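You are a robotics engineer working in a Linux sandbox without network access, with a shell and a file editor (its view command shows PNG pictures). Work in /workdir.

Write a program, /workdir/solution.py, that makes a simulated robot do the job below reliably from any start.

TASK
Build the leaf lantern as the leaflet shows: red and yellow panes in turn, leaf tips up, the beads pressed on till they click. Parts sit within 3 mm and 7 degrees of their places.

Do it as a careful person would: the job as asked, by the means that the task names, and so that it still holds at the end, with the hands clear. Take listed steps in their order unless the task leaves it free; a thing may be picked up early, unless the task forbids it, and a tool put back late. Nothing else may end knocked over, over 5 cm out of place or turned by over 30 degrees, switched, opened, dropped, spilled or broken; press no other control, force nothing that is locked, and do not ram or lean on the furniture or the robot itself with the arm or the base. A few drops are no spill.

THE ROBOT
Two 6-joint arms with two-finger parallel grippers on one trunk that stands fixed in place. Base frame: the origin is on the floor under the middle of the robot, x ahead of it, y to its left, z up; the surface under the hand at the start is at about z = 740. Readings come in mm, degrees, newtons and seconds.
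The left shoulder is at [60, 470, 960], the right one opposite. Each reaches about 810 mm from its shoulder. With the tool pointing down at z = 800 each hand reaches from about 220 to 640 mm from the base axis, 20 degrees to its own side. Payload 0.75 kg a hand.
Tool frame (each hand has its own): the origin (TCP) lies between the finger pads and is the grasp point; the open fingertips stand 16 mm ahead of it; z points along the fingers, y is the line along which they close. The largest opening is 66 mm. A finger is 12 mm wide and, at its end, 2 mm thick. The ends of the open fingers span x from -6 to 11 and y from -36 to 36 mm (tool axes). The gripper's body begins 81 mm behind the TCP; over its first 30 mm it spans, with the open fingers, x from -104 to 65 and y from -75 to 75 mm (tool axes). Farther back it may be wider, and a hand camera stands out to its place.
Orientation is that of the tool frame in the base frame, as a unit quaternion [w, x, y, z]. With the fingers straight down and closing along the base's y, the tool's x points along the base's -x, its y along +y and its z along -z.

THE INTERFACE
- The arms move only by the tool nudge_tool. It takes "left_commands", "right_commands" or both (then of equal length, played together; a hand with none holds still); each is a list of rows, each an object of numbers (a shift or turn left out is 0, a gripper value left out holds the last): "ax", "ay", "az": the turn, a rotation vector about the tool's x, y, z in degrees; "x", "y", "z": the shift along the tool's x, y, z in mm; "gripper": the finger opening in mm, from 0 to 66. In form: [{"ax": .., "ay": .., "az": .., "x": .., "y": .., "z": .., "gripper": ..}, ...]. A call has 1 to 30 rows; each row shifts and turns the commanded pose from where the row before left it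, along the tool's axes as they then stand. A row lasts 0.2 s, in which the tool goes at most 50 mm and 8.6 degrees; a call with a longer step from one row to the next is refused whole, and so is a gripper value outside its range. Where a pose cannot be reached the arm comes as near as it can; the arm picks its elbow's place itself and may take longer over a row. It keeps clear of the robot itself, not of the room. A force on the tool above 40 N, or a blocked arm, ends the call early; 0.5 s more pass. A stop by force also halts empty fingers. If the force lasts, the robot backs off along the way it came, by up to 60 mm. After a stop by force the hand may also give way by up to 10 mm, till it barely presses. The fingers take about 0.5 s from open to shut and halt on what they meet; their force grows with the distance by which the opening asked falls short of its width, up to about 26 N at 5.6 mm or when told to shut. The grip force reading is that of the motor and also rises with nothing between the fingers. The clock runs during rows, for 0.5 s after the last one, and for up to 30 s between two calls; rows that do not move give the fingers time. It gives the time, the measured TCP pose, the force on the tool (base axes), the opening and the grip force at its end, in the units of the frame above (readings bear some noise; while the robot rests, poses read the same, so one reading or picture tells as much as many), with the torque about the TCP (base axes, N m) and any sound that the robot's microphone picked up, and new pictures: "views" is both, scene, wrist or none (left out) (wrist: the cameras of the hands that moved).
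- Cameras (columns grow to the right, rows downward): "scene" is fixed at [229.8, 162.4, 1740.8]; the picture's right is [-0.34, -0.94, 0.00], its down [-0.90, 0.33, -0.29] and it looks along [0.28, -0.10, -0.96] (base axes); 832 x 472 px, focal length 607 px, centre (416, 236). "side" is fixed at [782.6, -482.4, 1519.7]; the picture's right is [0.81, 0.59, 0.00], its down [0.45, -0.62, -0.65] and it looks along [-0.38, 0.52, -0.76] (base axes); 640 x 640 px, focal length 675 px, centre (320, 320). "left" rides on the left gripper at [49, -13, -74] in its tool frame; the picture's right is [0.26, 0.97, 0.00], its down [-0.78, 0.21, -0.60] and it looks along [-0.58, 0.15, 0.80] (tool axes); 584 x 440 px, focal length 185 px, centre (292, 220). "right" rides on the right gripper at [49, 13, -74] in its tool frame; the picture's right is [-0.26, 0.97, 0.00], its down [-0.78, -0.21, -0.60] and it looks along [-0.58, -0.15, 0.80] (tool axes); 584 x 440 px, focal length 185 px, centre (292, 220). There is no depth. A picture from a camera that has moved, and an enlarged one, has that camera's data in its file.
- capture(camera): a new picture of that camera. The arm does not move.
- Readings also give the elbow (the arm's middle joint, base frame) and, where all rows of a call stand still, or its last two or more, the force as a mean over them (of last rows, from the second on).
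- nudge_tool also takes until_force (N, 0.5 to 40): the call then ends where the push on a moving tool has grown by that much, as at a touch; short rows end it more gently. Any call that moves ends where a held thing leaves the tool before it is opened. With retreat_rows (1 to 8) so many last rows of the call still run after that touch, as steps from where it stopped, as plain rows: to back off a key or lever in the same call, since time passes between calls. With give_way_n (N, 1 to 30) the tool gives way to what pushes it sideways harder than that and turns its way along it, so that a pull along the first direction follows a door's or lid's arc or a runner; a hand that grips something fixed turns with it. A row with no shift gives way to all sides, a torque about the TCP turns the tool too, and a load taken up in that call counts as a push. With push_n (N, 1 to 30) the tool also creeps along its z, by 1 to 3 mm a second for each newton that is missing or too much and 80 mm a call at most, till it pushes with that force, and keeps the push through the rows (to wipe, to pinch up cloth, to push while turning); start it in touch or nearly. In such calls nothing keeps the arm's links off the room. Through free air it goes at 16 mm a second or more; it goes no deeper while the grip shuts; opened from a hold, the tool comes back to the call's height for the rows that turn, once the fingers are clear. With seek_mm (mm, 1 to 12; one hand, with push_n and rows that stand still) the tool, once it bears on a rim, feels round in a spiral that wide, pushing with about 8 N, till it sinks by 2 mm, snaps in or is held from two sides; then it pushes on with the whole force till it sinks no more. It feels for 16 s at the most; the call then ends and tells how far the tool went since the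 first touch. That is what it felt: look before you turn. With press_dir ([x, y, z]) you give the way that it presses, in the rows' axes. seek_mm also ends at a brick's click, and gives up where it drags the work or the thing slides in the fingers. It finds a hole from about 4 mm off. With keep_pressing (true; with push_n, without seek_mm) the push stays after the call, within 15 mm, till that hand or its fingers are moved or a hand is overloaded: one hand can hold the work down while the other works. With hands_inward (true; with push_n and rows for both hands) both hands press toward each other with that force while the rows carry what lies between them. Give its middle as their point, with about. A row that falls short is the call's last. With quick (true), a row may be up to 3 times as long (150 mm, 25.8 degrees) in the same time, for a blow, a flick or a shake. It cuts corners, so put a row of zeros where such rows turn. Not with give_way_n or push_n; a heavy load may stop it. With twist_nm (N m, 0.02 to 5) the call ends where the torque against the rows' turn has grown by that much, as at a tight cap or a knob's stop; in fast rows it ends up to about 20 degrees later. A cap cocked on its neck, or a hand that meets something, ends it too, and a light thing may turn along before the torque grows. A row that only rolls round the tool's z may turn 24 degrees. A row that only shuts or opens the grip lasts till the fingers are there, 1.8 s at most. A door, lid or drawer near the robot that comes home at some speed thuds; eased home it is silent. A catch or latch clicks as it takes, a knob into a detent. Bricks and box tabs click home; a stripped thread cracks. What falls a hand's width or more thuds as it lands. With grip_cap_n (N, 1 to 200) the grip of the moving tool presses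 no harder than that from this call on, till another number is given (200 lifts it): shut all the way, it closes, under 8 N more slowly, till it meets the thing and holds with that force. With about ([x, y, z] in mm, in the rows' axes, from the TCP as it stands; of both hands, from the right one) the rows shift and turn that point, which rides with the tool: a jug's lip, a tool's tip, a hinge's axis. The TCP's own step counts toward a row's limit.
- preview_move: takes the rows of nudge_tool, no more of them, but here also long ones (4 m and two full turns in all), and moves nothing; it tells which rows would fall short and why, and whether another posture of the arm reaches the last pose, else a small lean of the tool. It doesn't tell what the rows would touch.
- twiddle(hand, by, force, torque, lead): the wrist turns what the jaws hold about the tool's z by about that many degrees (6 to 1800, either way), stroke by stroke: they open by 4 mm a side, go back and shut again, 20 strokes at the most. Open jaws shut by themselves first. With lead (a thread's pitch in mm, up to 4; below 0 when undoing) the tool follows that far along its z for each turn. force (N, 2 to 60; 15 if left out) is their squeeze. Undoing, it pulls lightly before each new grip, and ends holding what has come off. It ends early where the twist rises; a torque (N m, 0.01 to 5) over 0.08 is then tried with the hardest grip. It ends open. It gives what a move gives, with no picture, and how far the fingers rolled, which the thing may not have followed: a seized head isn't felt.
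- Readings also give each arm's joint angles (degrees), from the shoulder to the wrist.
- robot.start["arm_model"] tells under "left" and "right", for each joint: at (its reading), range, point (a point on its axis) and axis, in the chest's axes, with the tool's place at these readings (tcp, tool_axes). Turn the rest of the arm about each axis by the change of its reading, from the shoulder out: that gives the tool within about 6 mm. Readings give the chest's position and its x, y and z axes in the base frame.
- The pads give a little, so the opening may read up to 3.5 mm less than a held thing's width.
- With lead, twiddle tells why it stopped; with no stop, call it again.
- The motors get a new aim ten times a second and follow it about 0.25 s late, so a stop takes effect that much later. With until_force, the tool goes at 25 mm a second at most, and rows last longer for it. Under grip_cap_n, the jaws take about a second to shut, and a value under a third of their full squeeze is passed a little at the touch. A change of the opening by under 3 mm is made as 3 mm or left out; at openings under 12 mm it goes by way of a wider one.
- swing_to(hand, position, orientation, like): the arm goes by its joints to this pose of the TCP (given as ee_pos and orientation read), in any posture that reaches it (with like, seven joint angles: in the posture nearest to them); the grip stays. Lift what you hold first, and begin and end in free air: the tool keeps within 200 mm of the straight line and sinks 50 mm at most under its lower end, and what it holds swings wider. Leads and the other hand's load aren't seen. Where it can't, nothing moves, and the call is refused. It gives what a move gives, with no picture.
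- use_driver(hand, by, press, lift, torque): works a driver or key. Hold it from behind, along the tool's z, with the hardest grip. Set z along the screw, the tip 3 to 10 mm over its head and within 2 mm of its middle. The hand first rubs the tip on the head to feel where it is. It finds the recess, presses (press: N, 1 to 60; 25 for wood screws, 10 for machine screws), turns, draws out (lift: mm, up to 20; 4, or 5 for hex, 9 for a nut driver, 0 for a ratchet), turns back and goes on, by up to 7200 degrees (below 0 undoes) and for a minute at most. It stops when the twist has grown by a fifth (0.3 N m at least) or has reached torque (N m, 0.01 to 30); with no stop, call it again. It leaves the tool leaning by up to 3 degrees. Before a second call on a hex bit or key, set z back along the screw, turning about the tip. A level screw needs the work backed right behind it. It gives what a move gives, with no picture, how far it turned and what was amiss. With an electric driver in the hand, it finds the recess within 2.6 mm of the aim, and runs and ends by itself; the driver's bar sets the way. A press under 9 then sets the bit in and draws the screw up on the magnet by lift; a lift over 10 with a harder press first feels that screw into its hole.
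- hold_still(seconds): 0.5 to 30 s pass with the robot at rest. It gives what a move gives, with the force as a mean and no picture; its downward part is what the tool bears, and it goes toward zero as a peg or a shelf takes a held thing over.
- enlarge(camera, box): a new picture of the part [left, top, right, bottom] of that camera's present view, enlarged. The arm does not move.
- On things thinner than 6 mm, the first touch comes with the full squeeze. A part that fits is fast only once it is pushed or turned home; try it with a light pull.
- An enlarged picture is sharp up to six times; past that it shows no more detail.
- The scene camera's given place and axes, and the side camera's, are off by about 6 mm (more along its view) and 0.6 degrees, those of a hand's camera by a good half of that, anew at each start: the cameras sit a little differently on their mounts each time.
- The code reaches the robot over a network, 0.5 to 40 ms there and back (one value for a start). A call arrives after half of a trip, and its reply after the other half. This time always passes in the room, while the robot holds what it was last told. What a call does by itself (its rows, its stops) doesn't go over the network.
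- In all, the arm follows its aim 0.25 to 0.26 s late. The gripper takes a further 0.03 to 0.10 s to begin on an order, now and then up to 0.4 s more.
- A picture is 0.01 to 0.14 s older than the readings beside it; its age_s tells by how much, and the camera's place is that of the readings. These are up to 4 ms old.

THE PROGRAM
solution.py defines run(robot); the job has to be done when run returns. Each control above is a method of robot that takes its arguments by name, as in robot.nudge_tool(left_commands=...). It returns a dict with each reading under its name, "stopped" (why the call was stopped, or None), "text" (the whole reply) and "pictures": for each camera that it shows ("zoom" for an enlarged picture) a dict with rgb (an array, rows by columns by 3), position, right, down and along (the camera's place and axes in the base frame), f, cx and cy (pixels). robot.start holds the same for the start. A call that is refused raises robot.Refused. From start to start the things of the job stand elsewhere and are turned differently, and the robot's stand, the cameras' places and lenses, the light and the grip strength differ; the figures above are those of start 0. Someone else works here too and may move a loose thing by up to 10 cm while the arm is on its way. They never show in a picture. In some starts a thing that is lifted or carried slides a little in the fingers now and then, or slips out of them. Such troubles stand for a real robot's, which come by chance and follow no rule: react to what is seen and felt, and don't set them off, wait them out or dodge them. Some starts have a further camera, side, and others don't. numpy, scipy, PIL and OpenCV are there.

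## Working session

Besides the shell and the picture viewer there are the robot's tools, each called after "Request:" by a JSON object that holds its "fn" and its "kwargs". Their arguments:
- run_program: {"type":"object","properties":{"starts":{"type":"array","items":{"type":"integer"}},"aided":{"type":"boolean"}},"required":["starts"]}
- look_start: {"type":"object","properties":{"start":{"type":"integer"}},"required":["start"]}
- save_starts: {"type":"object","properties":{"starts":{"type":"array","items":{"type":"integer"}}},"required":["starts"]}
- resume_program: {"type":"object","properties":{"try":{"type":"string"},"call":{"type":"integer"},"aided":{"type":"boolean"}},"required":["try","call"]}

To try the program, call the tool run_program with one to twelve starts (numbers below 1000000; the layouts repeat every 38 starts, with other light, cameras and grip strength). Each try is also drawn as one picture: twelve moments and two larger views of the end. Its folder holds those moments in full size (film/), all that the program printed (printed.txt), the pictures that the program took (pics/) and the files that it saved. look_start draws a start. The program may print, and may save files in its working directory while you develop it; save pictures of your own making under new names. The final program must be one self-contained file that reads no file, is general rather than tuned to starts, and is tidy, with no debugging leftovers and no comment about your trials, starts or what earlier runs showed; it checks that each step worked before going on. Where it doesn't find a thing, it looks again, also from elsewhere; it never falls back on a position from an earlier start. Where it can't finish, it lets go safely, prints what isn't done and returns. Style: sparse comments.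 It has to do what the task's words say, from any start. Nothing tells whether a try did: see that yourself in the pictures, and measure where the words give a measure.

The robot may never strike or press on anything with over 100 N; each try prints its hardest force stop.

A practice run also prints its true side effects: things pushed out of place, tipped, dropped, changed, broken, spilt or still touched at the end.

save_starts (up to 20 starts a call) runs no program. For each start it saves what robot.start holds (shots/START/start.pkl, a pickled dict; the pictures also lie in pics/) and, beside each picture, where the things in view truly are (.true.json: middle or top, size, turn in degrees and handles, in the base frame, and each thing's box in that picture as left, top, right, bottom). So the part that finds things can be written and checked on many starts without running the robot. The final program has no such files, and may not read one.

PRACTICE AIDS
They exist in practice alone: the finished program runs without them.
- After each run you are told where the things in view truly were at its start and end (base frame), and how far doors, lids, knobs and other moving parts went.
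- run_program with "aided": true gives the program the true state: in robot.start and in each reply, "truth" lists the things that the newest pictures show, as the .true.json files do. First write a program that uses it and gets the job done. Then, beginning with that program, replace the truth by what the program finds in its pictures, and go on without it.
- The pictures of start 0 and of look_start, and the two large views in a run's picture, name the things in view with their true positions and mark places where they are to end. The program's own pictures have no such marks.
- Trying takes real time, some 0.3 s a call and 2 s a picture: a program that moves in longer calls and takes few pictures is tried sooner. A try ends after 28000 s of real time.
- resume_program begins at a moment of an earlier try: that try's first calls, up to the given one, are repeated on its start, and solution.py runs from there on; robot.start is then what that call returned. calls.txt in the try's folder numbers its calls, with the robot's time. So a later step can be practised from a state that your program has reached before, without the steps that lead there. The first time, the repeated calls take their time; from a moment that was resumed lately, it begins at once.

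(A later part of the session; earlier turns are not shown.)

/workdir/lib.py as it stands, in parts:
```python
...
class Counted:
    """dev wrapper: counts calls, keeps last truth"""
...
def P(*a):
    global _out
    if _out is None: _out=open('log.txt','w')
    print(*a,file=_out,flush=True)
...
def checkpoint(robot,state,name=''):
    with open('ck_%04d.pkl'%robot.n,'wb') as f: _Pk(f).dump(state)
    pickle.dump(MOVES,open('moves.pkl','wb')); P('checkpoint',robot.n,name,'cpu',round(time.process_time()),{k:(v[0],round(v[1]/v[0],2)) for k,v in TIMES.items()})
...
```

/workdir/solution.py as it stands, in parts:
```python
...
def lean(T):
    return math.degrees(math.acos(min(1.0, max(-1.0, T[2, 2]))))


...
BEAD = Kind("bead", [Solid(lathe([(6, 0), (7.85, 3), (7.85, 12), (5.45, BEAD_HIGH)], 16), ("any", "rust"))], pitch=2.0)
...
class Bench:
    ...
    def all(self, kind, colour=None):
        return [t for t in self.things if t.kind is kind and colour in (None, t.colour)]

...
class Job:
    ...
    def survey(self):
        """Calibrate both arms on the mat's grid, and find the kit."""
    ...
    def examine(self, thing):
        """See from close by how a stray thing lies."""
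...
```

Request:
{"fn": "run_program", "kwargs": {"starts": [20,21,22,23,24,25,26,27,28,29]}}

```text
start 20: the program ran to its end; ended at 1202 s after 996 calls; force stops 0; side effects: none; picture: runs/037_start20/film.png
truly, at the start (base frame, mm): lantern base middle [432.0, 90.0, 763.0], turned -90.0 degrees; electric tea light middle [279.0, 169.0, 768.0], turned 109.0 degrees; grooved post middle [442.0, 370.0, 809.0], turned -90.0 degrees; grooved post middle [442.0, 315.0, 809.0], turned -90.0 degrees; grooved post middle [442.0, 260.0, 809.0], turned -90.0 degrees; grooved post middle [522.0, 370.0, 809.0], turned -90.0 degrees; grooved post middle [522.0, 315.0, 809.0], turned -90.0 degrees; grooved post middle [522.0, 260.0, 809.0], turned -90.0 degrees; red leaf pane middle [413.0, -55.0, 793.0], turned -90.0 degrees; yellow leaf pane middle [518.0, -55.0, 793.0], turned -90.0 degrees; red leaf pane middle [413.0, -140.0, 793.0], turned -90.0 degrees; yellow leaf pane middle [518.0, -140.0, 793.0], turned -90.0 degrees; red leaf pane middle [413.0, -225.0, 793.0], turned -90.0 degrees; yellow leaf pane middle [518.0, -225.0, 793.0], turned -90.0 degrees; lantern roof middle [282.0, 322.0, 764.0], turned 157.0 degrees; wooden bead middle [491.0, -108.0, 757.0], turned -96.0 degrees
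truly, at the end (base frame, mm): lantern base middle [432.0, 90.0, 763.0], turned -90.0 degrees; electric tea light middle [431.0, 91.0, 791.0], turned 123.0 degrees; grooved post middle [432.0, 152.0, 824.0], turned -150.0 degrees; grooved post middle [378.0, 121.0, 824.0], turned -89.0 degrees; grooved post middle [486.0, 121.0, 824.0], turned -90.0 degrees; grooved post middle [486.0, 59.0, 824.0], turned -151.0 degrees; grooved post middle [378.0, 59.0, 824.0], turned -150.0 degrees; grooved post middle [432.0, 28.0, 824.0], turned -90.0 degrees; red leaf pane middle [459.0, 136.0, 822.0], turned -30.0 degrees; yellow leaf pane middle [405.0, 137.0, 822.0], turned -150.0 degrees; red leaf pane middle [379.0, 91.0, 822.0], turned -90.0 degrees; yellow leaf pane middle [405.0, 43.0, 822.0], turned -30.0 degrees; red leaf pane middle [459.0, 44.0, 822.0], turned -150.0 degrees; yellow leaf pane middle [486.0, 90.0, 822.0], turned -90.0 degrees; lantern roof middle [432.0, 90.0, 883.0], turned 150.0 degrees; wooden bead middle [486.0, 59.0, 882.0], turned -177.0 degrees
The lantern is built.

start 21: the program ran to its end; ended at 1178 s after 962 calls; force stops 0; side effects: none; picture: runs/037_start21/film.png
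truly, at the start (base frame, mm): lantern base middle [482.0, 40.0, 763.0], turned -90.0 degrees; electric tea light middle [328.0, 141.0, 768.0], turned -103.0 degrees; grooved post middle [492.0, 320.0, 809.0], turned -90.0 degrees; grooved post middle [492.0, 265.0, 809.0], turned -90.0 degrees; grooved post middle [492.0, 210.0, 809.0], turned -90.0 degrees; grooved post middle [572.0, 320.0, 809.0], turned -90.0 degrees; grooved post middle [572.0, 265.0, 809.0], turned -90.0 degrees; grooved post middle [572.0, 210.0, 809.0], turned -90.0 degrees; red leaf pane middle [463.0, -105.0, 793.0], turned -90.0 degrees; yellow leaf pane middle [568.0, -105.0, 793.0], turned -90.0 degrees; red leaf pane middle [463.0, -190.0, 793.0], turned -90.0 degrees; yellow leaf pane middle [568.0, -190.0, 793.0], turned -90.0 degrees; red leaf pane middle [463.0, -275.0, 793.0], turned -90.0 degrees; yellow leaf pane middle [568.0, -275.0, 793.0], turned -90.0 degrees; lantern roof middle [336.0, 276.0, 764.0], turned -97.0 degrees; wooden bead middle [295.0, -210.0, 757.0], turned 124.0 degrees
truly, at the end (base frame, mm): lantern base middle [481.0, 39.0, 763.0], turned -90.0 degrees; electric tea light middle [481.0, 40.0, 791.0], turned -162.0 degrees; grooved post middle [481.0, 101.0, 824.0], turned -150.0 degrees; grooved post middle [428.0, 70.0, 824.0], turned -90.0 degrees; grooved post middle [535.0, 9.0, 824.0], turned -150.0 degrees; grooved post middle [428.0, 8.0, 824.0], turned -150.0 degrees; grooved post middle [482.0, -23.0, 824.0], turned 150.0 degrees; grooved post middle [535.0, 71.0, 824.0], turned -90.0 degrees; red leaf pane middle [454.0, 86.0, 822.0], turned -150.0 degrees; yellow leaf pane middle [509.0, 86.0, 822.0], turned -30.0 degrees; red leaf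 pane middle [455.0, -7.0, 822.0], turned -30.0 degrees; yellow leaf pane middle [427.0, 39.0, 822.0], turned -90.0 degrees; red leaf pane middle [535.0, 39.0, 822.0], turned -90.0 degrees; yellow leaf pane middle [509.0, -7.0, 822.0], turned -150.0 degrees; lantern roof middle [481.0, 39.0, 883.0], turned 150.0 degrees; wooden bead middle [535.0, 71.0, 882.0], turned 118.0 degrees
The lantern is built.

start 22: the program ran to its end; ended at 1306 s after 1094 calls; force stops 0; side effects: none; picture: runs/037_start22/film.png
truly, at the start (base frame, mm): lantern base middle [482.0, 90.0, 763.0], turned -90.0 degrees; electric tea light middle [348.0, 57.0, 768.0], turned -102.0 degrees; grooved post middle [492.0, 370.0, 809.0], turned -90.0 degrees; grooved post middle [492.0, 315.0, 809.0], turned -90.0 degrees; grooved post middle [492.0, 260.0, 809.0], turned -90.0 degrees; grooved post middle [572.0, 370.0, 809.0], turned -90.0 degrees; grooved post middle [572.0, 315.0, 809.0], turned -90.0 degrees; grooved post middle [572.0, 260.0, 809.0], turned -90.0 degrees; red leaf pane middle [463.0, -55.0, 793.0], turned -90.0 degrees; yellow leaf pane middle [568.0, -55.0, 793.0], turned -90.0 degrees; red leaf pane middle [463.0, -140.0, 793.0], turned -90.0 degrees; yellow leaf pane middle [568.0, -140.0, 793.0], turned -90.0 degrees; red leaf pane middle [463.0, -225.0, 793.0], turned -90.0 degrees; yellow leaf pane middle [568.0, -225.0, 793.0], turned -90.0 degrees; lantern roof middle [337.0, 317.0, 764.0], turned 110.0 degrees; wooden bead middle [491.0, -128.0, 757.0], turned -10.0 degrees
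truly, at the end (base frame, mm): lantern base middle [482.0, 90.0, 763.0], turned -90.0 degrees; electric tea light middle [482.0, 90.0, 791.0], turned -87.0 degrees; grooved post middle [428.0, 59.0, 824.0], turned -150.0 degrees; grooved post middle [482.0, 152.0, 824.0], turned -150.0 degrees; grooved post middle [428.0, 121.0, 824.0], turned -90.0 degrees; grooved post middle [535.0, 59.0, 824.0], turned -150.0 degrees; grooved post middle [536.0, 121.0, 824.0], turned -90.0 degrees; grooved post middle [481.0, 28.0, 824.0], turned -90.0 degrees; red leaf pane middle [535.0, 90.0, 822.0], turned -90.0 degrees; yellow leaf pane middle [428.0, 90.0, 822.0], turned -90.0 degrees; red leaf pane middle [455.0, 43.0, 822.0], turned -30.0 degrees; yellow leaf pane middle [508.0, 137.0, 822.0], turned -30.0 degrees; red leaf pane middle [455.0, 137.0, 822.0], turned 30.0 degrees; yellow leaf pane middle [508.0, 43.0, 822.0], turned -150.0 degrees; lantern roof middle [482.0, 90.0, 883.0], turned -150.0 degrees; wooden bead middle [481.0, 28.0, 882.0], turned 55.0 degrees
The lantern is built.

start 23: the program ran to its end; ended at 1256 s after 1111 calls; force stops 0; side effects: none; picture: runs/037_start23/film.png
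truly, at the start (base frame, mm): lantern base middle [482.0, 40.0, 763.0], turned -90.0 degrees; electric tea light middle [536.0, 162.0, 768.0], turned -84.0 degrees; grooved post middle [492.0, 320.0, 809.0], turned -90.0 degrees; grooved post middle [492.0, 265.0, 809.0], turned -90.0 degrees; grooved post middle [492.0, 210.0, 809.0], turned -90.0 degrees; grooved post middle [572.0, 320.0, 809.0], turned -90.0 degrees; grooved post middle [572.0, 265.0, 809.0], turned -90.0 degrees; grooved post middle [572.0, 210.0, 809.0], turned -90.0 degrees; red leaf pane middle [463.0, -105.0, 793.0], turned -90.0 degrees; yellow leaf pane middle [568.0, -105.0, 793.0], turned -90.0 degrees; red leaf pane middle [463.0, -190.0, 793.0], turned -90.0 degrees; yellow leaf pane middle [568.0, -190.0, 793.0], turned -90.0 degrees; red leaf pane middle [463.0, -275.0, 793.0], turned -90.0 degrees; yellow leaf pane middle [568.0, -275.0, 793.0], turned -90.0 degrees; lantern roof middle [365.0, 297.0, 764.0], turned -116.0 degrees; wooden bead middle [514.0, -230.0, 757.0], turned -123.0 degrees
truly, at the end (base frame, mm): lantern base middle [482.0, 40.0, 763.0], turned -91.0 degrees; electric tea light middle [481.0, 40.0, 791.0], turned -114.0 degrees; grooved post middle [482.0, 102.0, 824.0], turned -151.0 degrees; grooved post middle [428.0, 72.0, 824.0], turned -90.0 degrees; grooved post middle [535.0, 9.0, 824.0], turned -151.0 degrees; grooved post middle [481.0, -22.0, 824.0], turned -91.0 degrees; grooved post middle [428.0, 10.0, 824.0], turned -151.0 degrees; grooved post middle [536.0, 71.0, 824.0], turned -91.0 degrees; red leaf pane middle [456.0, 87.0, 822.0], turned -150.0 degrees; yellow leaf pane middle [510.0, 86.0, 822.0], turned -30.0 degrees; red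 leaf pane middle [455.0, -6.0, 822.0], turned -31.0 degrees; yellow leaf pane middle [428.0, 41.0, 822.0], turned -91.0 degrees; red leaf pane middle [536.0, 39.0, 822.0], turned -91.0 degrees; yellow leaf pane middle [509.0, -6.0, 822.0], turned -151.0 degrees; lantern roof middle [482.0, 40.0, 884.0], turned 149.0 degrees; wooden bead middle [535.0, 9.0, 882.0], turned 151.0 degrees
The lantern is built.

start 24: the program ran to its end; ended at 1258 s after 977 calls; force stops 0; side effects: none; picture: runs/037_start24/film.png
truly, at the start (base frame, mm): lantern base middle [432.0, -10.0, 763.0], turned -90.0 degrees; electric tea light middle [272.0, -26.0, 768.0], turned -123.0 degrees; grooved post middle [442.0, 270.0, 809.0], turned -90.0 degrees; grooved post middle [442.0, 215.0, 809.0], turned -90.0 degrees; grooved post middle [442.0, 160.0, 809.0], turned -90.0 degrees; grooved post middle [522.0, 270.0, 809.0], turned -90.0 degrees; grooved post middle [522.0, 215.0, 809.0], turned -90.0 degrees; grooved post middle [522.0, 160.0, 809.0], turned -90.0 degrees; red leaf pane middle [413.0, -155.0, 793.0], turned -90.0 degrees; yellow leaf pane middle [518.0, -155.0, 793.0], turned -90.0 degrees; red leaf pane middle [413.0, -240.0, 793.0], turned -90.0 degrees; yellow leaf pane middle [518.0, -240.0, 793.0], turned -90.0 degrees; red leaf pane middle [413.0, -325.0, 793.0], turned -90.0 degrees; yellow leaf pane middle [518.0, -325.0, 793.0], turned -90.0 degrees; lantern roof middle [327.0, 210.0, 764.0], turned -90.0 degrees; wooden bead middle [351.0, -346.0, 757.0], turned -156.0 degrees
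truly, at the end (base frame, mm): lantern base middle [431.0, -10.0, 763.0], turned -90.0 degrees; electric tea light middle [431.0, -10.0, 791.0], turned -108.0 degrees; grooved post middle [378.0, 21.0, 824.0], turned -90.0 degrees; grooved post middle [378.0, -40.0, 824.0], turned -150.0 degrees; grooved post middle [431.0, -72.0, 824.0], turned 150.0 degrees; grooved post middle [432.0, 53.0, 824.0], turned -150.0 degrees; grooved post middle [485.0, -41.0, 824.0], turned -152.0 degrees; grooved post middle [485.0, 21.0, 824.0], turned -90.0 degrees; red leaf pane middle [405.0, -56.0, 822.0], turned 150.0 degrees; yellow leaf pane middle [459.0, 37.0, 822.0], turned -30.0 degrees; red leaf pane middle [485.0, -10.0, 822.0], turned 90.0 degrees; yellow leaf pane middle [378.0, -10.0, 822.0], turned 90.0 degrees; red leaf pane middle [404.0, 37.0, 822.0], turned 30.0 degrees; yellow leaf pane middle [458.0, -57.0, 822.0], turned -150.0 degrees; lantern roof middle [431.0, -10.0, 883.0], turned 150.0 degrees; wooden bead middle [431.0, -72.0, 882.0], turned -124.0 degrees
The lantern is built.

start 25: the program ran to its end; ended at 1232 s after 968 calls; force stops 0; side effects: none; picture: runs/037_start25/film.png
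truly, at the start (base frame, mm): lantern base middle [482.0, 90.0, 763.0], turned -90.0 degrees; electric tea light middle [572.0, 214.0, 768.0], turned 72.0 degrees; grooved post middle [492.0, 370.0, 809.0], turned -90.0 degrees; grooved post middle [492.0, 315.0, 809.0], turned -90.0 degrees; grooved post middle [492.0, 260.0, 809.0], turned -90.0 degrees; grooved post middle [572.0, 370.0, 809.0], turned -90.0 degrees; grooved post middle [572.0, 315.0, 809.0], turned -90.0 degrees; grooved post middle [572.0, 260.0, 809.0], turned -90.0 degrees; red leaf pane middle [463.0, -55.0, 793.0], turned -90.0 degrees; yellow leaf pane middle [568.0, -55.0, 793.0], turned -90.0 degrees; red leaf pane middle [463.0, -140.0, 793.0], turned -90.0 degrees; yellow leaf pane middle [568.0, -140.0, 793.0], turned -90.0 degrees; red leaf pane middle [463.0, -225.0, 793.0], turned -90.0 degrees; yellow leaf pane middle [568.0, -225.0, 793.0], turned -90.0 degrees; lantern roof middle [377.0, 310.0, 764.0], turned -90.0 degrees; wooden bead middle [283.0, -102.0, 748.0], turned -131.0 degrees
truly, at the end (base frame, mm): lantern base middle [482.0, 90.0, 763.0], turned -90.0 degrees; electric tea light middle [482.0, 90.0, 791.0], turned 87.0 degrees; grooved post middle [482.0, 152.0, 824.0], turned -150.0 degrees; grooved post middle [428.0, 59.0, 824.0], turned -150.0 degrees; grooved post middle [428.0, 121.0, 824.0], turned -90.0 degrees; grooved post middle [536.0, 59.0, 824.0], turned -150.0 degrees; grooved post middle [536.0, 121.0, 824.0], turned -90.0 degrees; grooved post middle [482.0, 28.0, 824.0], turned -91.0 degrees; red leaf pane middle [509.0, 137.0, 822.0], turned 150.0 degrees; yellow leaf pane middle [455.0, 136.0, 822.0], turned -150.0 degrees; red leaf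 pane middle [428.0, 89.0, 822.0], turned -90.0 degrees; yellow leaf pane middle [455.0, 43.0, 822.0], turned -29.0 degrees; red leaf pane middle [509.0, 43.0, 822.0], turned -150.0 degrees; yellow leaf pane middle [536.0, 90.0, 822.0], turned -90.0 degrees; lantern roof middle [482.0, 90.0, 884.0], turned -90.0 degrees; wooden bead middle [481.0, 152.0, 882.0], turned -168.0 degrees
Stopped: the hands have no way to fit a bead. Not fitted: 1 x bead.

start 26: the program ran to its end; ended at 1183 s after 958 calls; force stops 0; side effects: none; picture: runs/037_start26/film.png
truly, at the start (base frame, mm): lantern base middle [482.0, 40.0, 763.0], turned -90.0 degrees; electric tea light middle [489.0, 162.0, 768.0], turned 31.0 degrees; grooved post middle [492.0, 320.0, 809.0], turned -90.0 degrees; grooved post middle [492.0, 265.0, 809.0], turned -90.0 degrees; grooved post middle [492.0, 210.0, 809.0], turned -90.0 degrees; grooved post middle [572.0, 320.0, 809.0], turned -90.0 degrees; grooved post middle [572.0, 265.0, 809.0], turned -90.0 degrees; grooved post middle [572.0, 210.0, 809.0], turned -90.0 degrees; red leaf pane middle [463.0, -105.0, 793.0], turned -90.0 degrees; yellow leaf pane middle [568.0, -105.0, 793.0], turned -90.0 degrees; red leaf pane middle [463.0, -190.0, 793.0], turned -90.0 degrees; yellow leaf pane middle [568.0, -190.0, 793.0], turned -90.0 degrees; red leaf pane middle [463.0, -275.0, 793.0], turned -90.0 degrees; yellow leaf pane middle [568.0, -275.0, 793.0], turned -90.0 degrees; lantern roof middle [377.0, 260.0, 764.0], turned -90.0 degrees; wooden bead middle [319.0, -285.0, 757.0], turned 109.0 degrees
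truly, at the end (base frame, mm): lantern base middle [482.0, 39.0, 763.0], turned -90.0 degrees; electric tea light middle [482.0, 39.0, 791.0], turned -89.0 degrees; grooved post middle [481.0, 101.0, 824.0], turned -150.0 degrees; grooved post middle [428.0, 70.0, 824.0], turned -89.0 degrees; grooved post middle [536.0, 9.0, 824.0], turned -150.0 degrees; grooved post middle [483.0, -23.0, 824.0], turned -89.0 degrees; grooved post middle [429.0, 8.0, 824.0], turned -150.0 degrees; grooved post middle [536.0, 71.0, 824.0], turned -88.0 degrees; red leaf pane middle [454.0, 85.0, 822.0], turned -149.0 degrees; yellow leaf pane middle [508.0, 86.0, 822.0], turned -29.0 degrees; red leaf pane middle [456.0, -8.0, 822.0], turned -29.0 degrees; yellow leaf pane middle [429.0, 38.0, 822.0], turned -89.0 degrees; red leaf pane middle [536.0, 40.0, 822.0], turned -89.0 degrees; yellow leaf pane middle [510.0, -7.0, 822.0], turned -149.0 degrees; lantern roof middle [482.0, 39.0, 883.0], turned 151.0 degrees; wooden bead middle [481.0, 101.0, 882.0], turned -48.0 degrees
The lantern is built.

start 27: the program ran to its end; ended at 1273 s after 1030 calls; force stops 0; side effects: none; picture: runs/037_start27/film.png
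truly, at the start (base frame, mm): lantern base middle [482.0, 90.0, 763.0], turned -90.0 degrees; electric tea light middle [319.0, 131.0, 768.0], turned -154.0 degrees; grooved post middle [492.0, 370.0, 809.0], turned -90.0 degrees; grooved post middle [492.0, 315.0, 809.0], turned -90.0 degrees; grooved post middle [492.0, 260.0, 809.0], turned -90.0 degrees; grooved post middle [572.0, 370.0, 809.0], turned -90.0 degrees; grooved post middle [572.0, 315.0, 809.0], turned -90.0 degrees; grooved post middle [572.0, 260.0, 809.0], turned -90.0 degrees; red leaf pane middle [463.0, -55.0, 793.0], turned -90.0 degrees; yellow leaf pane middle [568.0, -55.0, 793.0], turned -90.0 degrees; red leaf pane middle [463.0, -140.0, 793.0], turned -90.0 degrees; yellow leaf pane middle [568.0, -140.0, 793.0], turned -90.0 degrees; red leaf pane middle [463.0, -225.0, 793.0], turned -90.0 degrees; yellow leaf pane middle [568.0, -225.0, 793.0], turned -90.0 degrees; lantern roof middle [359.0, 345.0, 764.0], turned -72.0 degrees; wooden bead middle [496.0, -111.0, 757.0], turned 153.0 degrees
truly, at the end (base frame, mm): lantern base middle [482.0, 90.0, 763.0], turned -90.0 degrees; electric tea light middle [482.0, 90.0, 791.0], turned -139.0 degrees; grooved post middle [481.0, 152.0, 824.0], turned -150.0 degrees; grooved post middle [428.0, 121.0, 824.0], turned -90.0 degrees; grooved post middle [482.0, 28.0, 824.0], turned -90.0 degrees; grooved post middle [535.0, 59.0, 824.0], turned -150.0 degrees; grooved post middle [428.0, 59.0, 824.0], turned -150.0 degrees; grooved post middle [535.0, 121.0, 824.0], turned -90.0 degrees; red leaf pane middle [508.0, 137.0, 822.0], turned -30.0 degrees; yellow leaf pane middle [454.0, 137.0, 822.0], turned -150.0 degrees; red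 leaf pane middle [428.0, 90.0, 822.0], turned -90.0 degrees; yellow leaf pane middle [455.0, 44.0, 822.0], turned -30.0 degrees; red leaf pane middle [508.0, 43.0, 822.0], turned -150.0 degrees; yellow leaf pane middle [536.0, 91.0, 822.0], turned -90.0 degrees; lantern roof middle [482.0, 90.0, 883.0], turned -90.0 degrees; wooden bead middle [481.0, 152.0, 882.0], turned -149.0 degrees
The lantern is built.

start 28: the program ran to its end; ended at 1359 s after 1018 calls; force stops 0; side effects: none; picture: runs/037_start28/film.png
truly, at the start (base frame, mm): lantern base middle [532.0, 190.0, 763.0], turned -90.0 degrees; electric tea light middle [381.0, 246.0, 768.0], turned 119.0 degrees; grooved post middle [542.0, 470.0, 809.0], turned -90.0 degrees; grooved post middle [542.0, 415.0, 809.0], turned -90.0 degrees; grooved post middle [542.0, 360.0, 809.0], turned -90.0 degrees; grooved post middle [622.0, 470.0, 809.0], turned -90.0 degrees; grooved post middle [622.0, 415.0, 809.0], turned -90.0 degrees; grooved post middle [622.0, 360.0, 809.0], turned -90.0 degrees; red leaf pane middle [513.0, 45.0, 793.0], turned -90.0 degrees; yellow leaf pane middle [618.0, 45.0, 793.0], turned -90.0 degrees; red leaf pane middle [513.0, -40.0, 793.0], turned -90.0 degrees; yellow leaf pane middle [618.0, -40.0, 793.0], turned -90.0 degrees; red leaf pane middle [513.0, -125.0, 793.0], turned -90.0 degrees; yellow leaf pane middle [618.0, -125.0, 793.0], turned -90.0 degrees; lantern roof middle [427.0, 410.0, 764.0], turned -90.0 degrees; wooden bead middle [586.0, -150.0, 757.0], turned 52.0 degrees
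truly, at the end (base frame, mm): lantern base middle [531.0, 190.0, 763.0], turned -90.0 degrees; electric tea light middle [531.0, 190.0, 791.0], turned 119.0 degrees; grooved post middle [585.0, 221.0, 824.0], turned -90.0 degrees; grooved post middle [478.0, 221.0, 824.0], turned -90.0 degrees; grooved post middle [531.0, 252.0, 824.0], turned -150.0 degrees; grooved post middle [585.0, 158.0, 824.0], turned -150.0 degrees; grooved post middle [531.0, 128.0, 824.0], turned -91.0 degrees; grooved post middle [477.0, 159.0, 824.0], turned -150.0 degrees; red leaf pane middle [558.0, 237.0, 822.0], turned -30.0 degrees; yellow leaf pane middle [585.0, 190.0, 822.0], turned -90.0 degrees; red leaf pane middle [478.0, 190.0, 822.0], turned -90.0 degrees; yellow leaf pane middle [504.0, 143.0, 822.0], turned -30.0 degrees; red leaf pane middle [558.0, 143.0, 822.0], turned 30.0 degrees; yellow leaf pane middle [504.0, 236.0, 822.0], turned 30.0 degrees; lantern roof middle [531.0, 190.0, 883.0], turned -90.0 degrees; wooden bead middle [531.0, 128.0, 882.0], turned -6.0 degrees
The lantern is built.

start 29: the program ran to its end; ended at 1149 s after 939 calls; force stops 0; side effects: none; picture: runs/037_start29/film.png
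truly, at the start (base frame, mm): lantern base middle [482.0, 90.0, 763.0], turned -90.0 degrees; electric tea light middle [327.0, 121.0, 768.0], turned -156.0 degrees; grooved post middle [492.0, 370.0, 809.0], turned -90.0 degrees; grooved post middle [492.0, 315.0, 809.0], turned -90.0 degrees; grooved post middle [492.0, 260.0, 809.0], turned -90.0 degrees; grooved post middle [572.0, 370.0, 809.0], turned -90.0 degrees; grooved post middle [572.0, 315.0, 809.0], turned -90.0 degrees; grooved post middle [572.0, 260.0, 809.0], turned -90.0 degrees; red leaf pane middle [463.0, -55.0, 793.0], turned -90.0 degrees; yellow leaf pane middle [568.0, -55.0, 793.0], turned -90.0 degrees; red leaf pane middle [463.0, -140.0, 793.0], turned -90.0 degrees; yellow leaf pane middle [568.0, -140.0, 793.0], turned -90.0 degrees; red leaf pane middle [463.0, -225.0, 793.0], turned -90.0 degrees; yellow leaf pane middle [568.0, -225.0, 793.0], turned -90.0 degrees; lantern roof middle [377.0, 310.0, 764.0], turned -90.0 degrees; wooden bead middle [327.0, -98.0, 757.0], turned 86.0 degrees
truly, at the end (base frame, mm): lantern base middle [481.0, 91.0, 763.0], turned -90.0 degrees; electric tea light middle [481.0, 91.0, 791.0], turned -156.0 degrees; grooved post middle [481.0, 153.0, 824.0], turned -150.0 degrees; grooved post middle [427.0, 60.0, 824.0], turned -151.0 degrees; grooved post middle [427.0, 122.0, 824.0], turned -90.0 degrees; grooved post middle [535.0, 60.0, 824.0], turned -150.0 degrees; grooved post middle [535.0, 122.0, 824.0], turned -90.0 degrees; grooved post middle [481.0, 29.0, 824.0], turned -90.0 degrees; red leaf pane middle [535.0, 91.0, 822.0], turned -90.0 degrees; yellow leaf pane middle [428.0, 91.0, 822.0], turned -90.0 degrees; red leaf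 pane middle [454.0, 45.0, 822.0], turned -30.0 degrees; yellow leaf pane middle [508.0, 138.0, 822.0], turned -30.0 degrees; red leaf pane middle [454.0, 138.0, 822.0], turned -150.0 degrees; yellow leaf pane middle [508.0, 45.0, 822.0], turned -150.0 degrees; lantern roof middle [481.0, 91.0, 884.0], turned -90.0 degrees; wooden bead middle [535.0, 60.0, 882.0], turned 95.0 degrees
Stopped: the hands have no way to fit a bead. Not fitted: 1 x bead.
```

View /workdir/runs/037_start25/film.png

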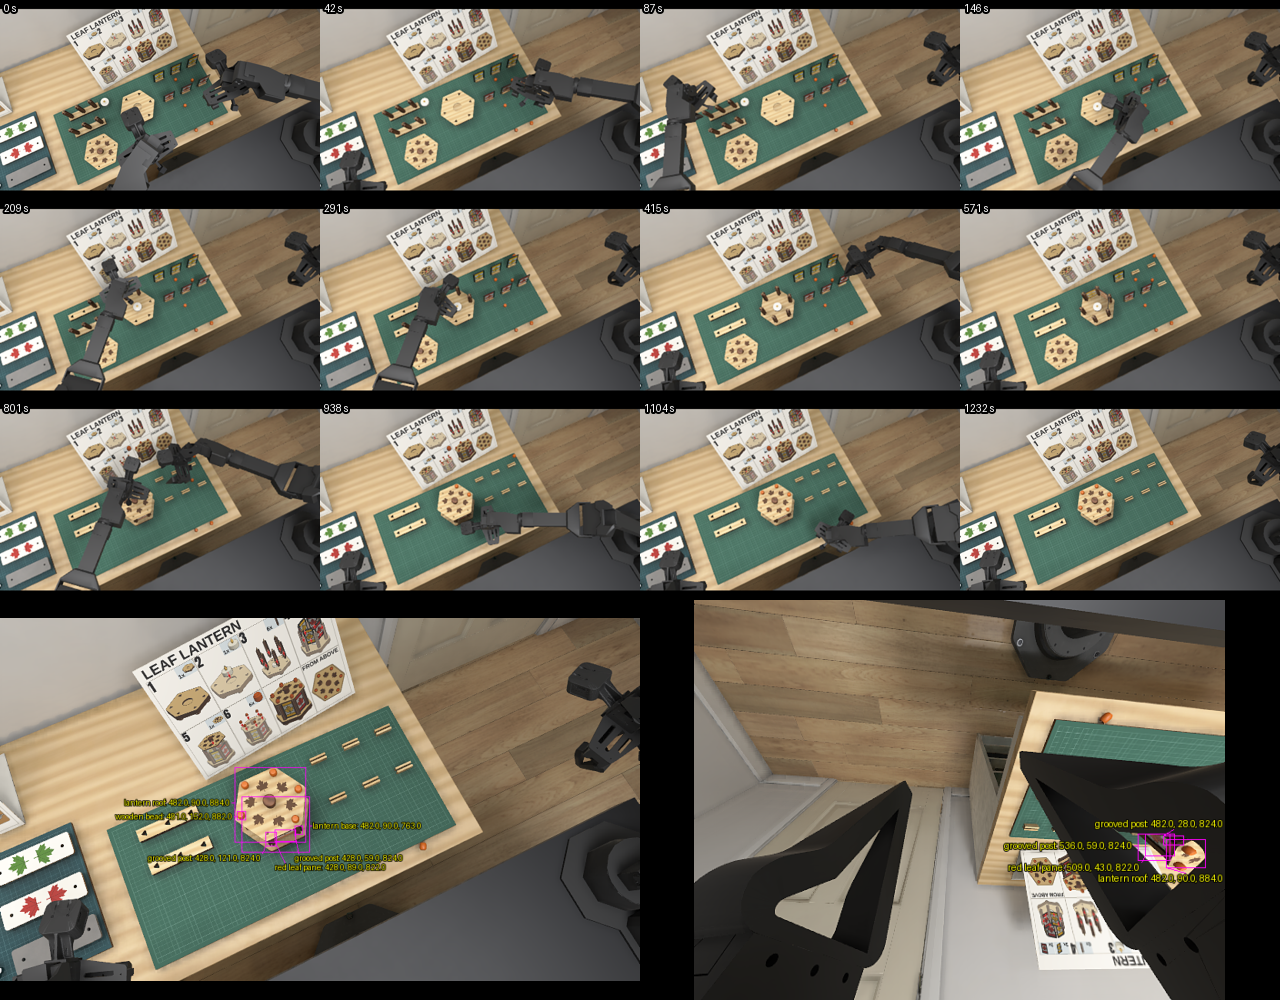

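View /workdir/runs/037_start29/film.png

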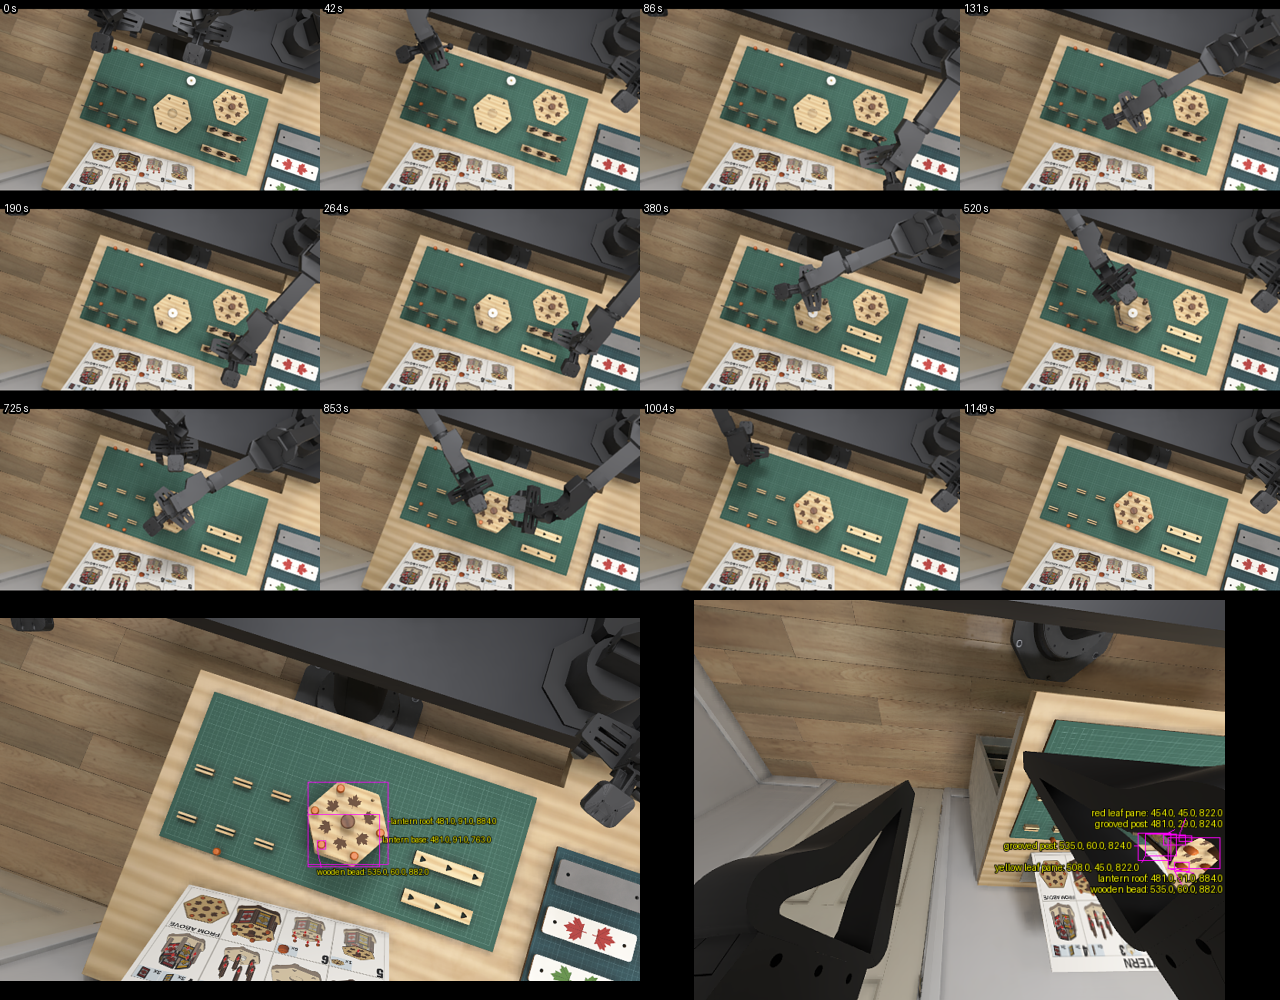

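```bash
cd /workdir; ls runs/037_start25 runs/037_start25/film; ls runs/037_start25/pics | wc -l; tail -5 runs/037_start25/calls.txt | cut -c1-300
```

```text
runs/037_start25:
calls.txt
film
film.png
pics
printed.txt
solution.py

runs/037_start25/film:
00_0s.png
01_42s.png
02_87s.png
03_146s.png
04_209s.png
05_291s.png
06_415s.png
07_571s.png
08_801s.png
09_938s.png
10_1104s.png
11_1232s.png
784
964 1219.2 s nudge_tool
965 1220.4 s nudge_tool
966 1221.7 s nudge_tool
967 1223.7 s nudge_tool
968 1231.6 s nudge_tool
```

```bash
cd /workdir; sed -n 30,120p lib.py; cat > exp_beads.py <<'E'
import sys; sys.path.insert(0,'/workdir')
from lib import *
def run(robot):
    robot=Counted(robot); job=Job(robot); job.survey()
    for b in job.bench.all(BEAD):
        P('bead',b.middle)
        try: job.examine(b)
        except Trouble as t: P('TROUBLE',t)
        P('  ->',b.middle,lean(b.T))
    P('mat',job.bench.low,job.bench.high)
    checkpoint(robot,job,'beads')
E
cp exp_beads.py solution.py
```

```text
class _Pk(pickle.Pickler):
    def persistent_id(s,o):
        if isinstance(o,Counted): return 'robot'
        if isinstance(o,Kind): return 'K'+o.name
        if isinstance(o,Hand): return 'H'+('left' if o.body[-1].middle[1]<0 else 'right')
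    def reducer_override(s,o):
        if isinstance(o,type) and o.__name__ in globals() and globals()[o.__name__] is o: return _cls,(o.__name__,)
        return NotImplemented
def _cls(n): return globals()[n]
_n=[0]
def SHOW(name,views,things,blockers):
    v=views[-1]; _n[0]+=1; os.makedirs('show',exist_ok=True); fn='show/%03d_%s_%s'%(_n[0],name,things[-1].kind.name[:4])
    cv2.imwrite(fn+'.jpg',overlay(v,things,blockers)[...,::-1],[1,92]); print('    #%d'%_n[0],file=_out)
    if KEEP: pickle.dump(([dict(rgb=cv2.imencode('.png',w.rgb)[1],**{k:x for k,x in w.__dict__.items() if k not in('rgb','smooth')}) for w in views],[(t.kind.name,t.T) for t in things],[(s.points,T) for s,T in blockers]),open(fn+'.pkl','wb'))
KEEP=True
MOVES=[]
def loadshow(fn):
    V,TH,BL=pickle.load(open(fn,'rb')); out=[]
    for d in V:
        v=View.__new__(View); v.__dict__.update(d); v.rgb=cv2.imdecode(d['rgb'],1); v.smooth=cv2.GaussianBlur(v.rgb,(0,0),0.7); out.append(v)
    K={k.name:k for k in (BASE,POST,ROOF,LIGHT,PANE,BEAD)}
    return out,[Thing(K[n],T) for n,T in TH],[(Solid(p),T) for p,T in BL]
def ODD(r):
    o=[l for l in r['text'].split('\n') if l.strip() and not l.startswith(('t:','left_','right_','chest','left joints','right joints','truth'))]
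    if o or r['stopped']: P('  !!',r['stopped'],' | '.join(o)[:300])
def checkpoint(robot,state,name=''):
    with open('ck_%04d.pkl'%robot.n,'wb') as f: _Pk(f).dump(state)
    pickle.dump(MOVES,open('moves.pkl','wb')); P('checkpoint',robot.n,name,'cpu',round(time.process_time()),{k:(v[0],round(v[1]/v[0],2)) for k,v in TIMES.items()})
def restore(robot,path):
    class U(pickle.Unpickler):
        def persistent_load(s,pid): return robot if pid=='robot' else _H[pid[1:]] if pid[0]=='H' else {k.name:k for k in (BASE,POST,ROOF,LIGHT,PANE,BEAD,RACK,STAND)}[pid[1:]]
    job=U(open(path,'rb')).load()
    for t in job.bench.things: t.__dict__.setdefault('stray',t.kind is BEAD)
    return job
def box(c,s): return np.array(list(itertools.product(*[(c[i]-s[i],c[i]+s[i]) for i in range(3)])))
def aim(a,eye,target,prefer=None):
    """dev: tool pose whose camera at eye looks roughly at target"""
    best=None
    z0=unit(np.array(target,float)-eye)
    for dx in (0,-15,15,-30,30):
      for roll in range(0,360,10):
        x=unit(np.cross(z0,EZ) if abs(z0[2])<0.95 else np.cross(z0,EX)); C=frame(np.c_[x,np.cross(z0,x),z0],eye)@turn(EZ,roll)@turn(EX,dx)
        T=C@inv(a.cal.lens()); q=a.reachable(T)
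        if q is None: continue
        low=apply(T,np.r_[box((0,0,-40),(15,45,56)),box((-20,0,-110),(85,75,30))])[:,2].min()
        c=abs(dx)*0.02+abs(q[3])+abs(q[5])*0.5+max(0,30-low)*0.2+(prefer(T) if prefer else 0)
        if best is None or c<best[0]: best=c,T,low
    return best[1]
def loadviews(run):
    out=[]
    for d in pickle.load(open(run+'/views.pkl','rb')):
        v=View.__new__(View); v.__dict__.update(d); out.append(v)
        if not hasattr(v,'smooth'):
            v.free=True; v.smooth=cv2.GaussianBlur(v.rgb,(0,0),0.7); v.balance(np.array([0,0,4.6])); v.mask(_H[v.side].seen_solids(v.tool,v.width))
    return out
def rectify(v,T,xr,yr,S,grid=None,gamma=1.0):
    """dev: picture of the plane z=0 of frame T; x to the right, y up"""
    a,b=np.meshgrid(np.arange(xr[0],xr[1],1/S),np.arange(yr[1],yr[0],-1/S))
    px=v.project(apply(T,np.stack([a,b,0*a],-1))).astype(np.float32)
    im=cv2.remap((255*(v.rgb/255.)**gamma).astype(np.uint8),px[...,0],px[...,1],cv2.INTER_CUBIC)
    if grid:
        o=im.copy()
        for k in np.arange(math.ceil(xr[0]/grid)*grid,xr[1],grid):
            u=int(round((k-xr[0])*S)); cv2.line(o,(u,0),(u,9999),(0,255,255) if k else (255,0,0),1); cv2.putText(im,'%g'%k,(u,12),0,0.38,(255,0,255)); cv2.putText(o,'%g'%k,(u,12),0,0.38,(255,0,255))
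        for k in np.arange(math.ceil(yr[0]/grid)*grid,yr[1],grid):
            u=int(round((yr[1]-k)*S)); cv2.line(o,(0,u),(9999,u),(0,255,255) if k else (255,0,0),1); cv2.putText(im,'%g'%k,(0,u),0,0.38,(255,0,255)); cv2.putText(o,'%g'%k,(0,u),0,0.38,(255,0,255))
        im=cv2.addWeighted(im,0.55,o,0.45,0)
    return im
def side_of(v,T):
    """dev: frame whose xy plane holds T's z axis (as y) and faces the camera"""
    eye=apply(inv(T),v.T[:3,3]); n=unit(np.array([eye[0],eye[1],0])); return T@frame(np.c_[np.cross(EZ,n),EZ,n])
def odd(a): return [l for l in a.heard.split('\n') if not l.startswith(('t:','left_','right_','chest','left joints','right joints')) and 'chest axes' not in l]
_H={k:Hand(k) for k in ('left','right')}
def overlay(v,things,blockers=(),S=1,crop=None):
    """dev: outline points drawn on the picture"""
    im=cv2.resize(v.rgb,None,fx=S,fy=S,interpolation=cv2.INTER_CUBIC)
    at,n,c=outline(v,things,list(blockers)); px=(v.project(at)+0.5)*S-0.5
    for p in px: cv2.circle(im,tuple((p*16).astype(int).tolist()),12,(0,255,255),-1,cv2.LINE_AA,4)
    if crop is not None and len(px):
        lo=np.maximum(px.min(0)-crop,0).astype(int); hi=(px.max(0)+crop).astype(int); im=im[lo[1]:hi[1],lo[0]:hi[0]]
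    return np.ascontiguousarray(im)
_TB={}
def TR(robot,tag=''):
    """dev: true state of the parts in the lantern, relative to the base"""
    t=getattr(robot,'__dict__',{}).get('last_truth') or []
    for x in t:
        if x['name']=='lantern base': _TB['b']=x
    if 'b' not in _TB: return
    b=_TB['b']; c=np.array(b['centre']); out=['base %d,%d/%d/%d'%(*c[:2],b['yaw'],b['tilt'])]
    for x in t:
        d=np.array(x['centre'])-c; r=np.hypot(*d[:2]); a=math.degrees(math.atan2(d[1],d[0]))
```

Request:
{"fn": "run_program", "kwargs": {"starts": [25,29], "aided": true}}

```text
start 25: the program ran to its end; ended at 192 s after 81 calls; force stops 0; side effects: none; picture: runs/038_start25/film.png
truly, at the start (base frame, mm): lantern base middle [482.0, 90.0, 763.0], turned -90.0 degrees; electric tea light middle [572.0, 214.0, 768.0], turned 72.0 degrees; grooved post middle [492.0, 370.0, 809.0], turned -90.0 degrees; grooved post middle [492.0, 315.0, 809.0], turned -90.0 degrees; grooved post middle [492.0, 260.0, 809.0], turned -90.0 degrees; grooved post middle [572.0, 370.0, 809.0], turned -90.0 degrees; grooved post middle [572.0, 315.0, 809.0], turned -90.0 degrees; grooved post middle [572.0, 260.0, 809.0], turned -90.0 degrees; red leaf pane middle [463.0, -55.0, 793.0], turned -90.0 degrees; yellow leaf pane middle [568.0, -55.0, 793.0], turned -90.0 degrees; red leaf pane middle [463.0, -140.0, 793.0], turned -90.0 degrees; yellow leaf pane middle [568.0, -140.0, 793.0], turned -90.0 degrees; red leaf pane middle [463.0, -225.0, 793.0], turned -90.0 degrees; yellow leaf pane middle [568.0, -225.0, 793.0], turned -90.0 degrees; lantern roof middle [377.0, 310.0, 764.0], turned -90.0 degrees; wooden bead middle [283.0, -102.0, 748.0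], turned -131.0 degrees
truly, at the end (base frame, mm): lantern base middle [482.0, 90.0, 763.0], turned -90.0 degrees; electric tea light middle [572.0, 214.0, 768.0], turned 72.0 degrees; grooved post middle [492.0, 370.0, 809.0], turned -90.0 degrees; grooved post middle [492.0, 315.0, 809.0], turned -90.0 degrees; grooved post middle [492.0, 260.0, 809.0], turned -90.0 degrees; grooved post middle [572.0, 370.0, 809.0], turned -90.0 degrees; grooved post middle [572.0, 315.0, 809.0], turned -90.0 degrees; grooved post middle [572.0, 260.0, 809.0], turned -90.0 degrees; red leaf pane middle [463.0, -55.0, 793.0], turned -90.0 degrees; yellow leaf pane middle [568.0, -55.0, 793.0], turned -90.0 degrees; red leaf pane middle [463.0, -140.0, 793.0], turned -90.0 degrees; yellow leaf pane middle [568.0, -140.0, 793.0], turned -90.0 degrees; red leaf pane middle [463.0, -225.0, 793.0], turned -90.0 degrees; yellow leaf pane middle [568.0, -225.0, 793.0], turned -90.0 degrees; lantern roof middle [377.0, 310.0, 764.0], turned -90.0 degrees; wooden bead middle [283.0, -102.0, 748.0], turned -131.0 degrees

start 29: the program ran to its end; ended at 185 s after 81 calls; force stops 0; side effects: none; picture: runs/038_start29/film.png
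truly, at the start (base frame, mm): lantern base middle [482.0, 90.0, 763.0], turned -90.0 degrees; electric tea light middle [327.0, 121.0, 768.0], turned -156.0 degrees; grooved post middle [492.0, 370.0, 809.0], turned -90.0 degrees; grooved post middle [492.0, 315.0, 809.0], turned -90.0 degrees; grooved post middle [492.0, 260.0, 809.0], turned -90.0 degrees; grooved post middle [572.0, 370.0, 809.0], turned -90.0 degrees; grooved post middle [572.0, 315.0, 809.0], turned -90.0 degrees; grooved post middle [572.0, 260.0, 809.0], turned -90.0 degrees; red leaf pane middle [463.0, -55.0, 793.0], turned -90.0 degrees; yellow leaf pane middle [568.0, -55.0, 793.0], turned -90.0 degrees; red leaf pane middle [463.0, -140.0, 793.0], turned -90.0 degrees; yellow leaf pane middle [568.0, -140.0, 793.0], turned -90.0 degrees; red leaf pane middle [463.0, -225.0, 793.0], turned -90.0 degrees; yellow leaf pane middle [568.0, -225.0, 793.0], turned -90.0 degrees; lantern roof middle [377.0, 310.0, 764.0], turned -90.0 degrees; wooden bead middle [327.0, -98.0, 757.0], turned 86.0 degrees
truly, at the end (base frame, mm): lantern base middle [482.0, 90.0, 763.0], turned -90.0 degrees; electric tea light middle [327.0, 121.0, 768.0], turned -156.0 degrees; grooved post middle [492.0, 370.0, 809.0], turned -90.0 degrees; grooved post middle [492.0, 315.0, 809.0], turned -90.0 degrees; grooved post middle [492.0, 260.0, 809.0], turned -90.0 degrees; grooved post middle [572.0, 370.0, 809.0], turned -90.0 degrees; grooved post middle [572.0, 315.0, 809.0], turned -90.0 degrees; grooved post middle [572.0, 260.0, 809.0], turned -90.0 degrees; red leaf pane middle [463.0, -55.0, 793.0], turned -90.0 degrees; yellow leaf pane middle [568.0, -55.0, 793.0], turned -90.0 degrees; red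 leaf pane middle [463.0, -140.0, 793.0], turned -90.0 degrees; yellow leaf pane middle [568.0, -140.0, 793.0], turned -90.0 degrees; red leaf pane middle [463.0, -225.0, 793.0], turned -90.0 degrees; yellow leaf pane middle [568.0, -225.0, 793.0], turned -90.0 degrees; lantern roof middle [377.0, 310.0, 764.0], turned -90.0 degrees; wooden bead middle [327.0, -98.0, 757.0], turned 86.0 degrees
```

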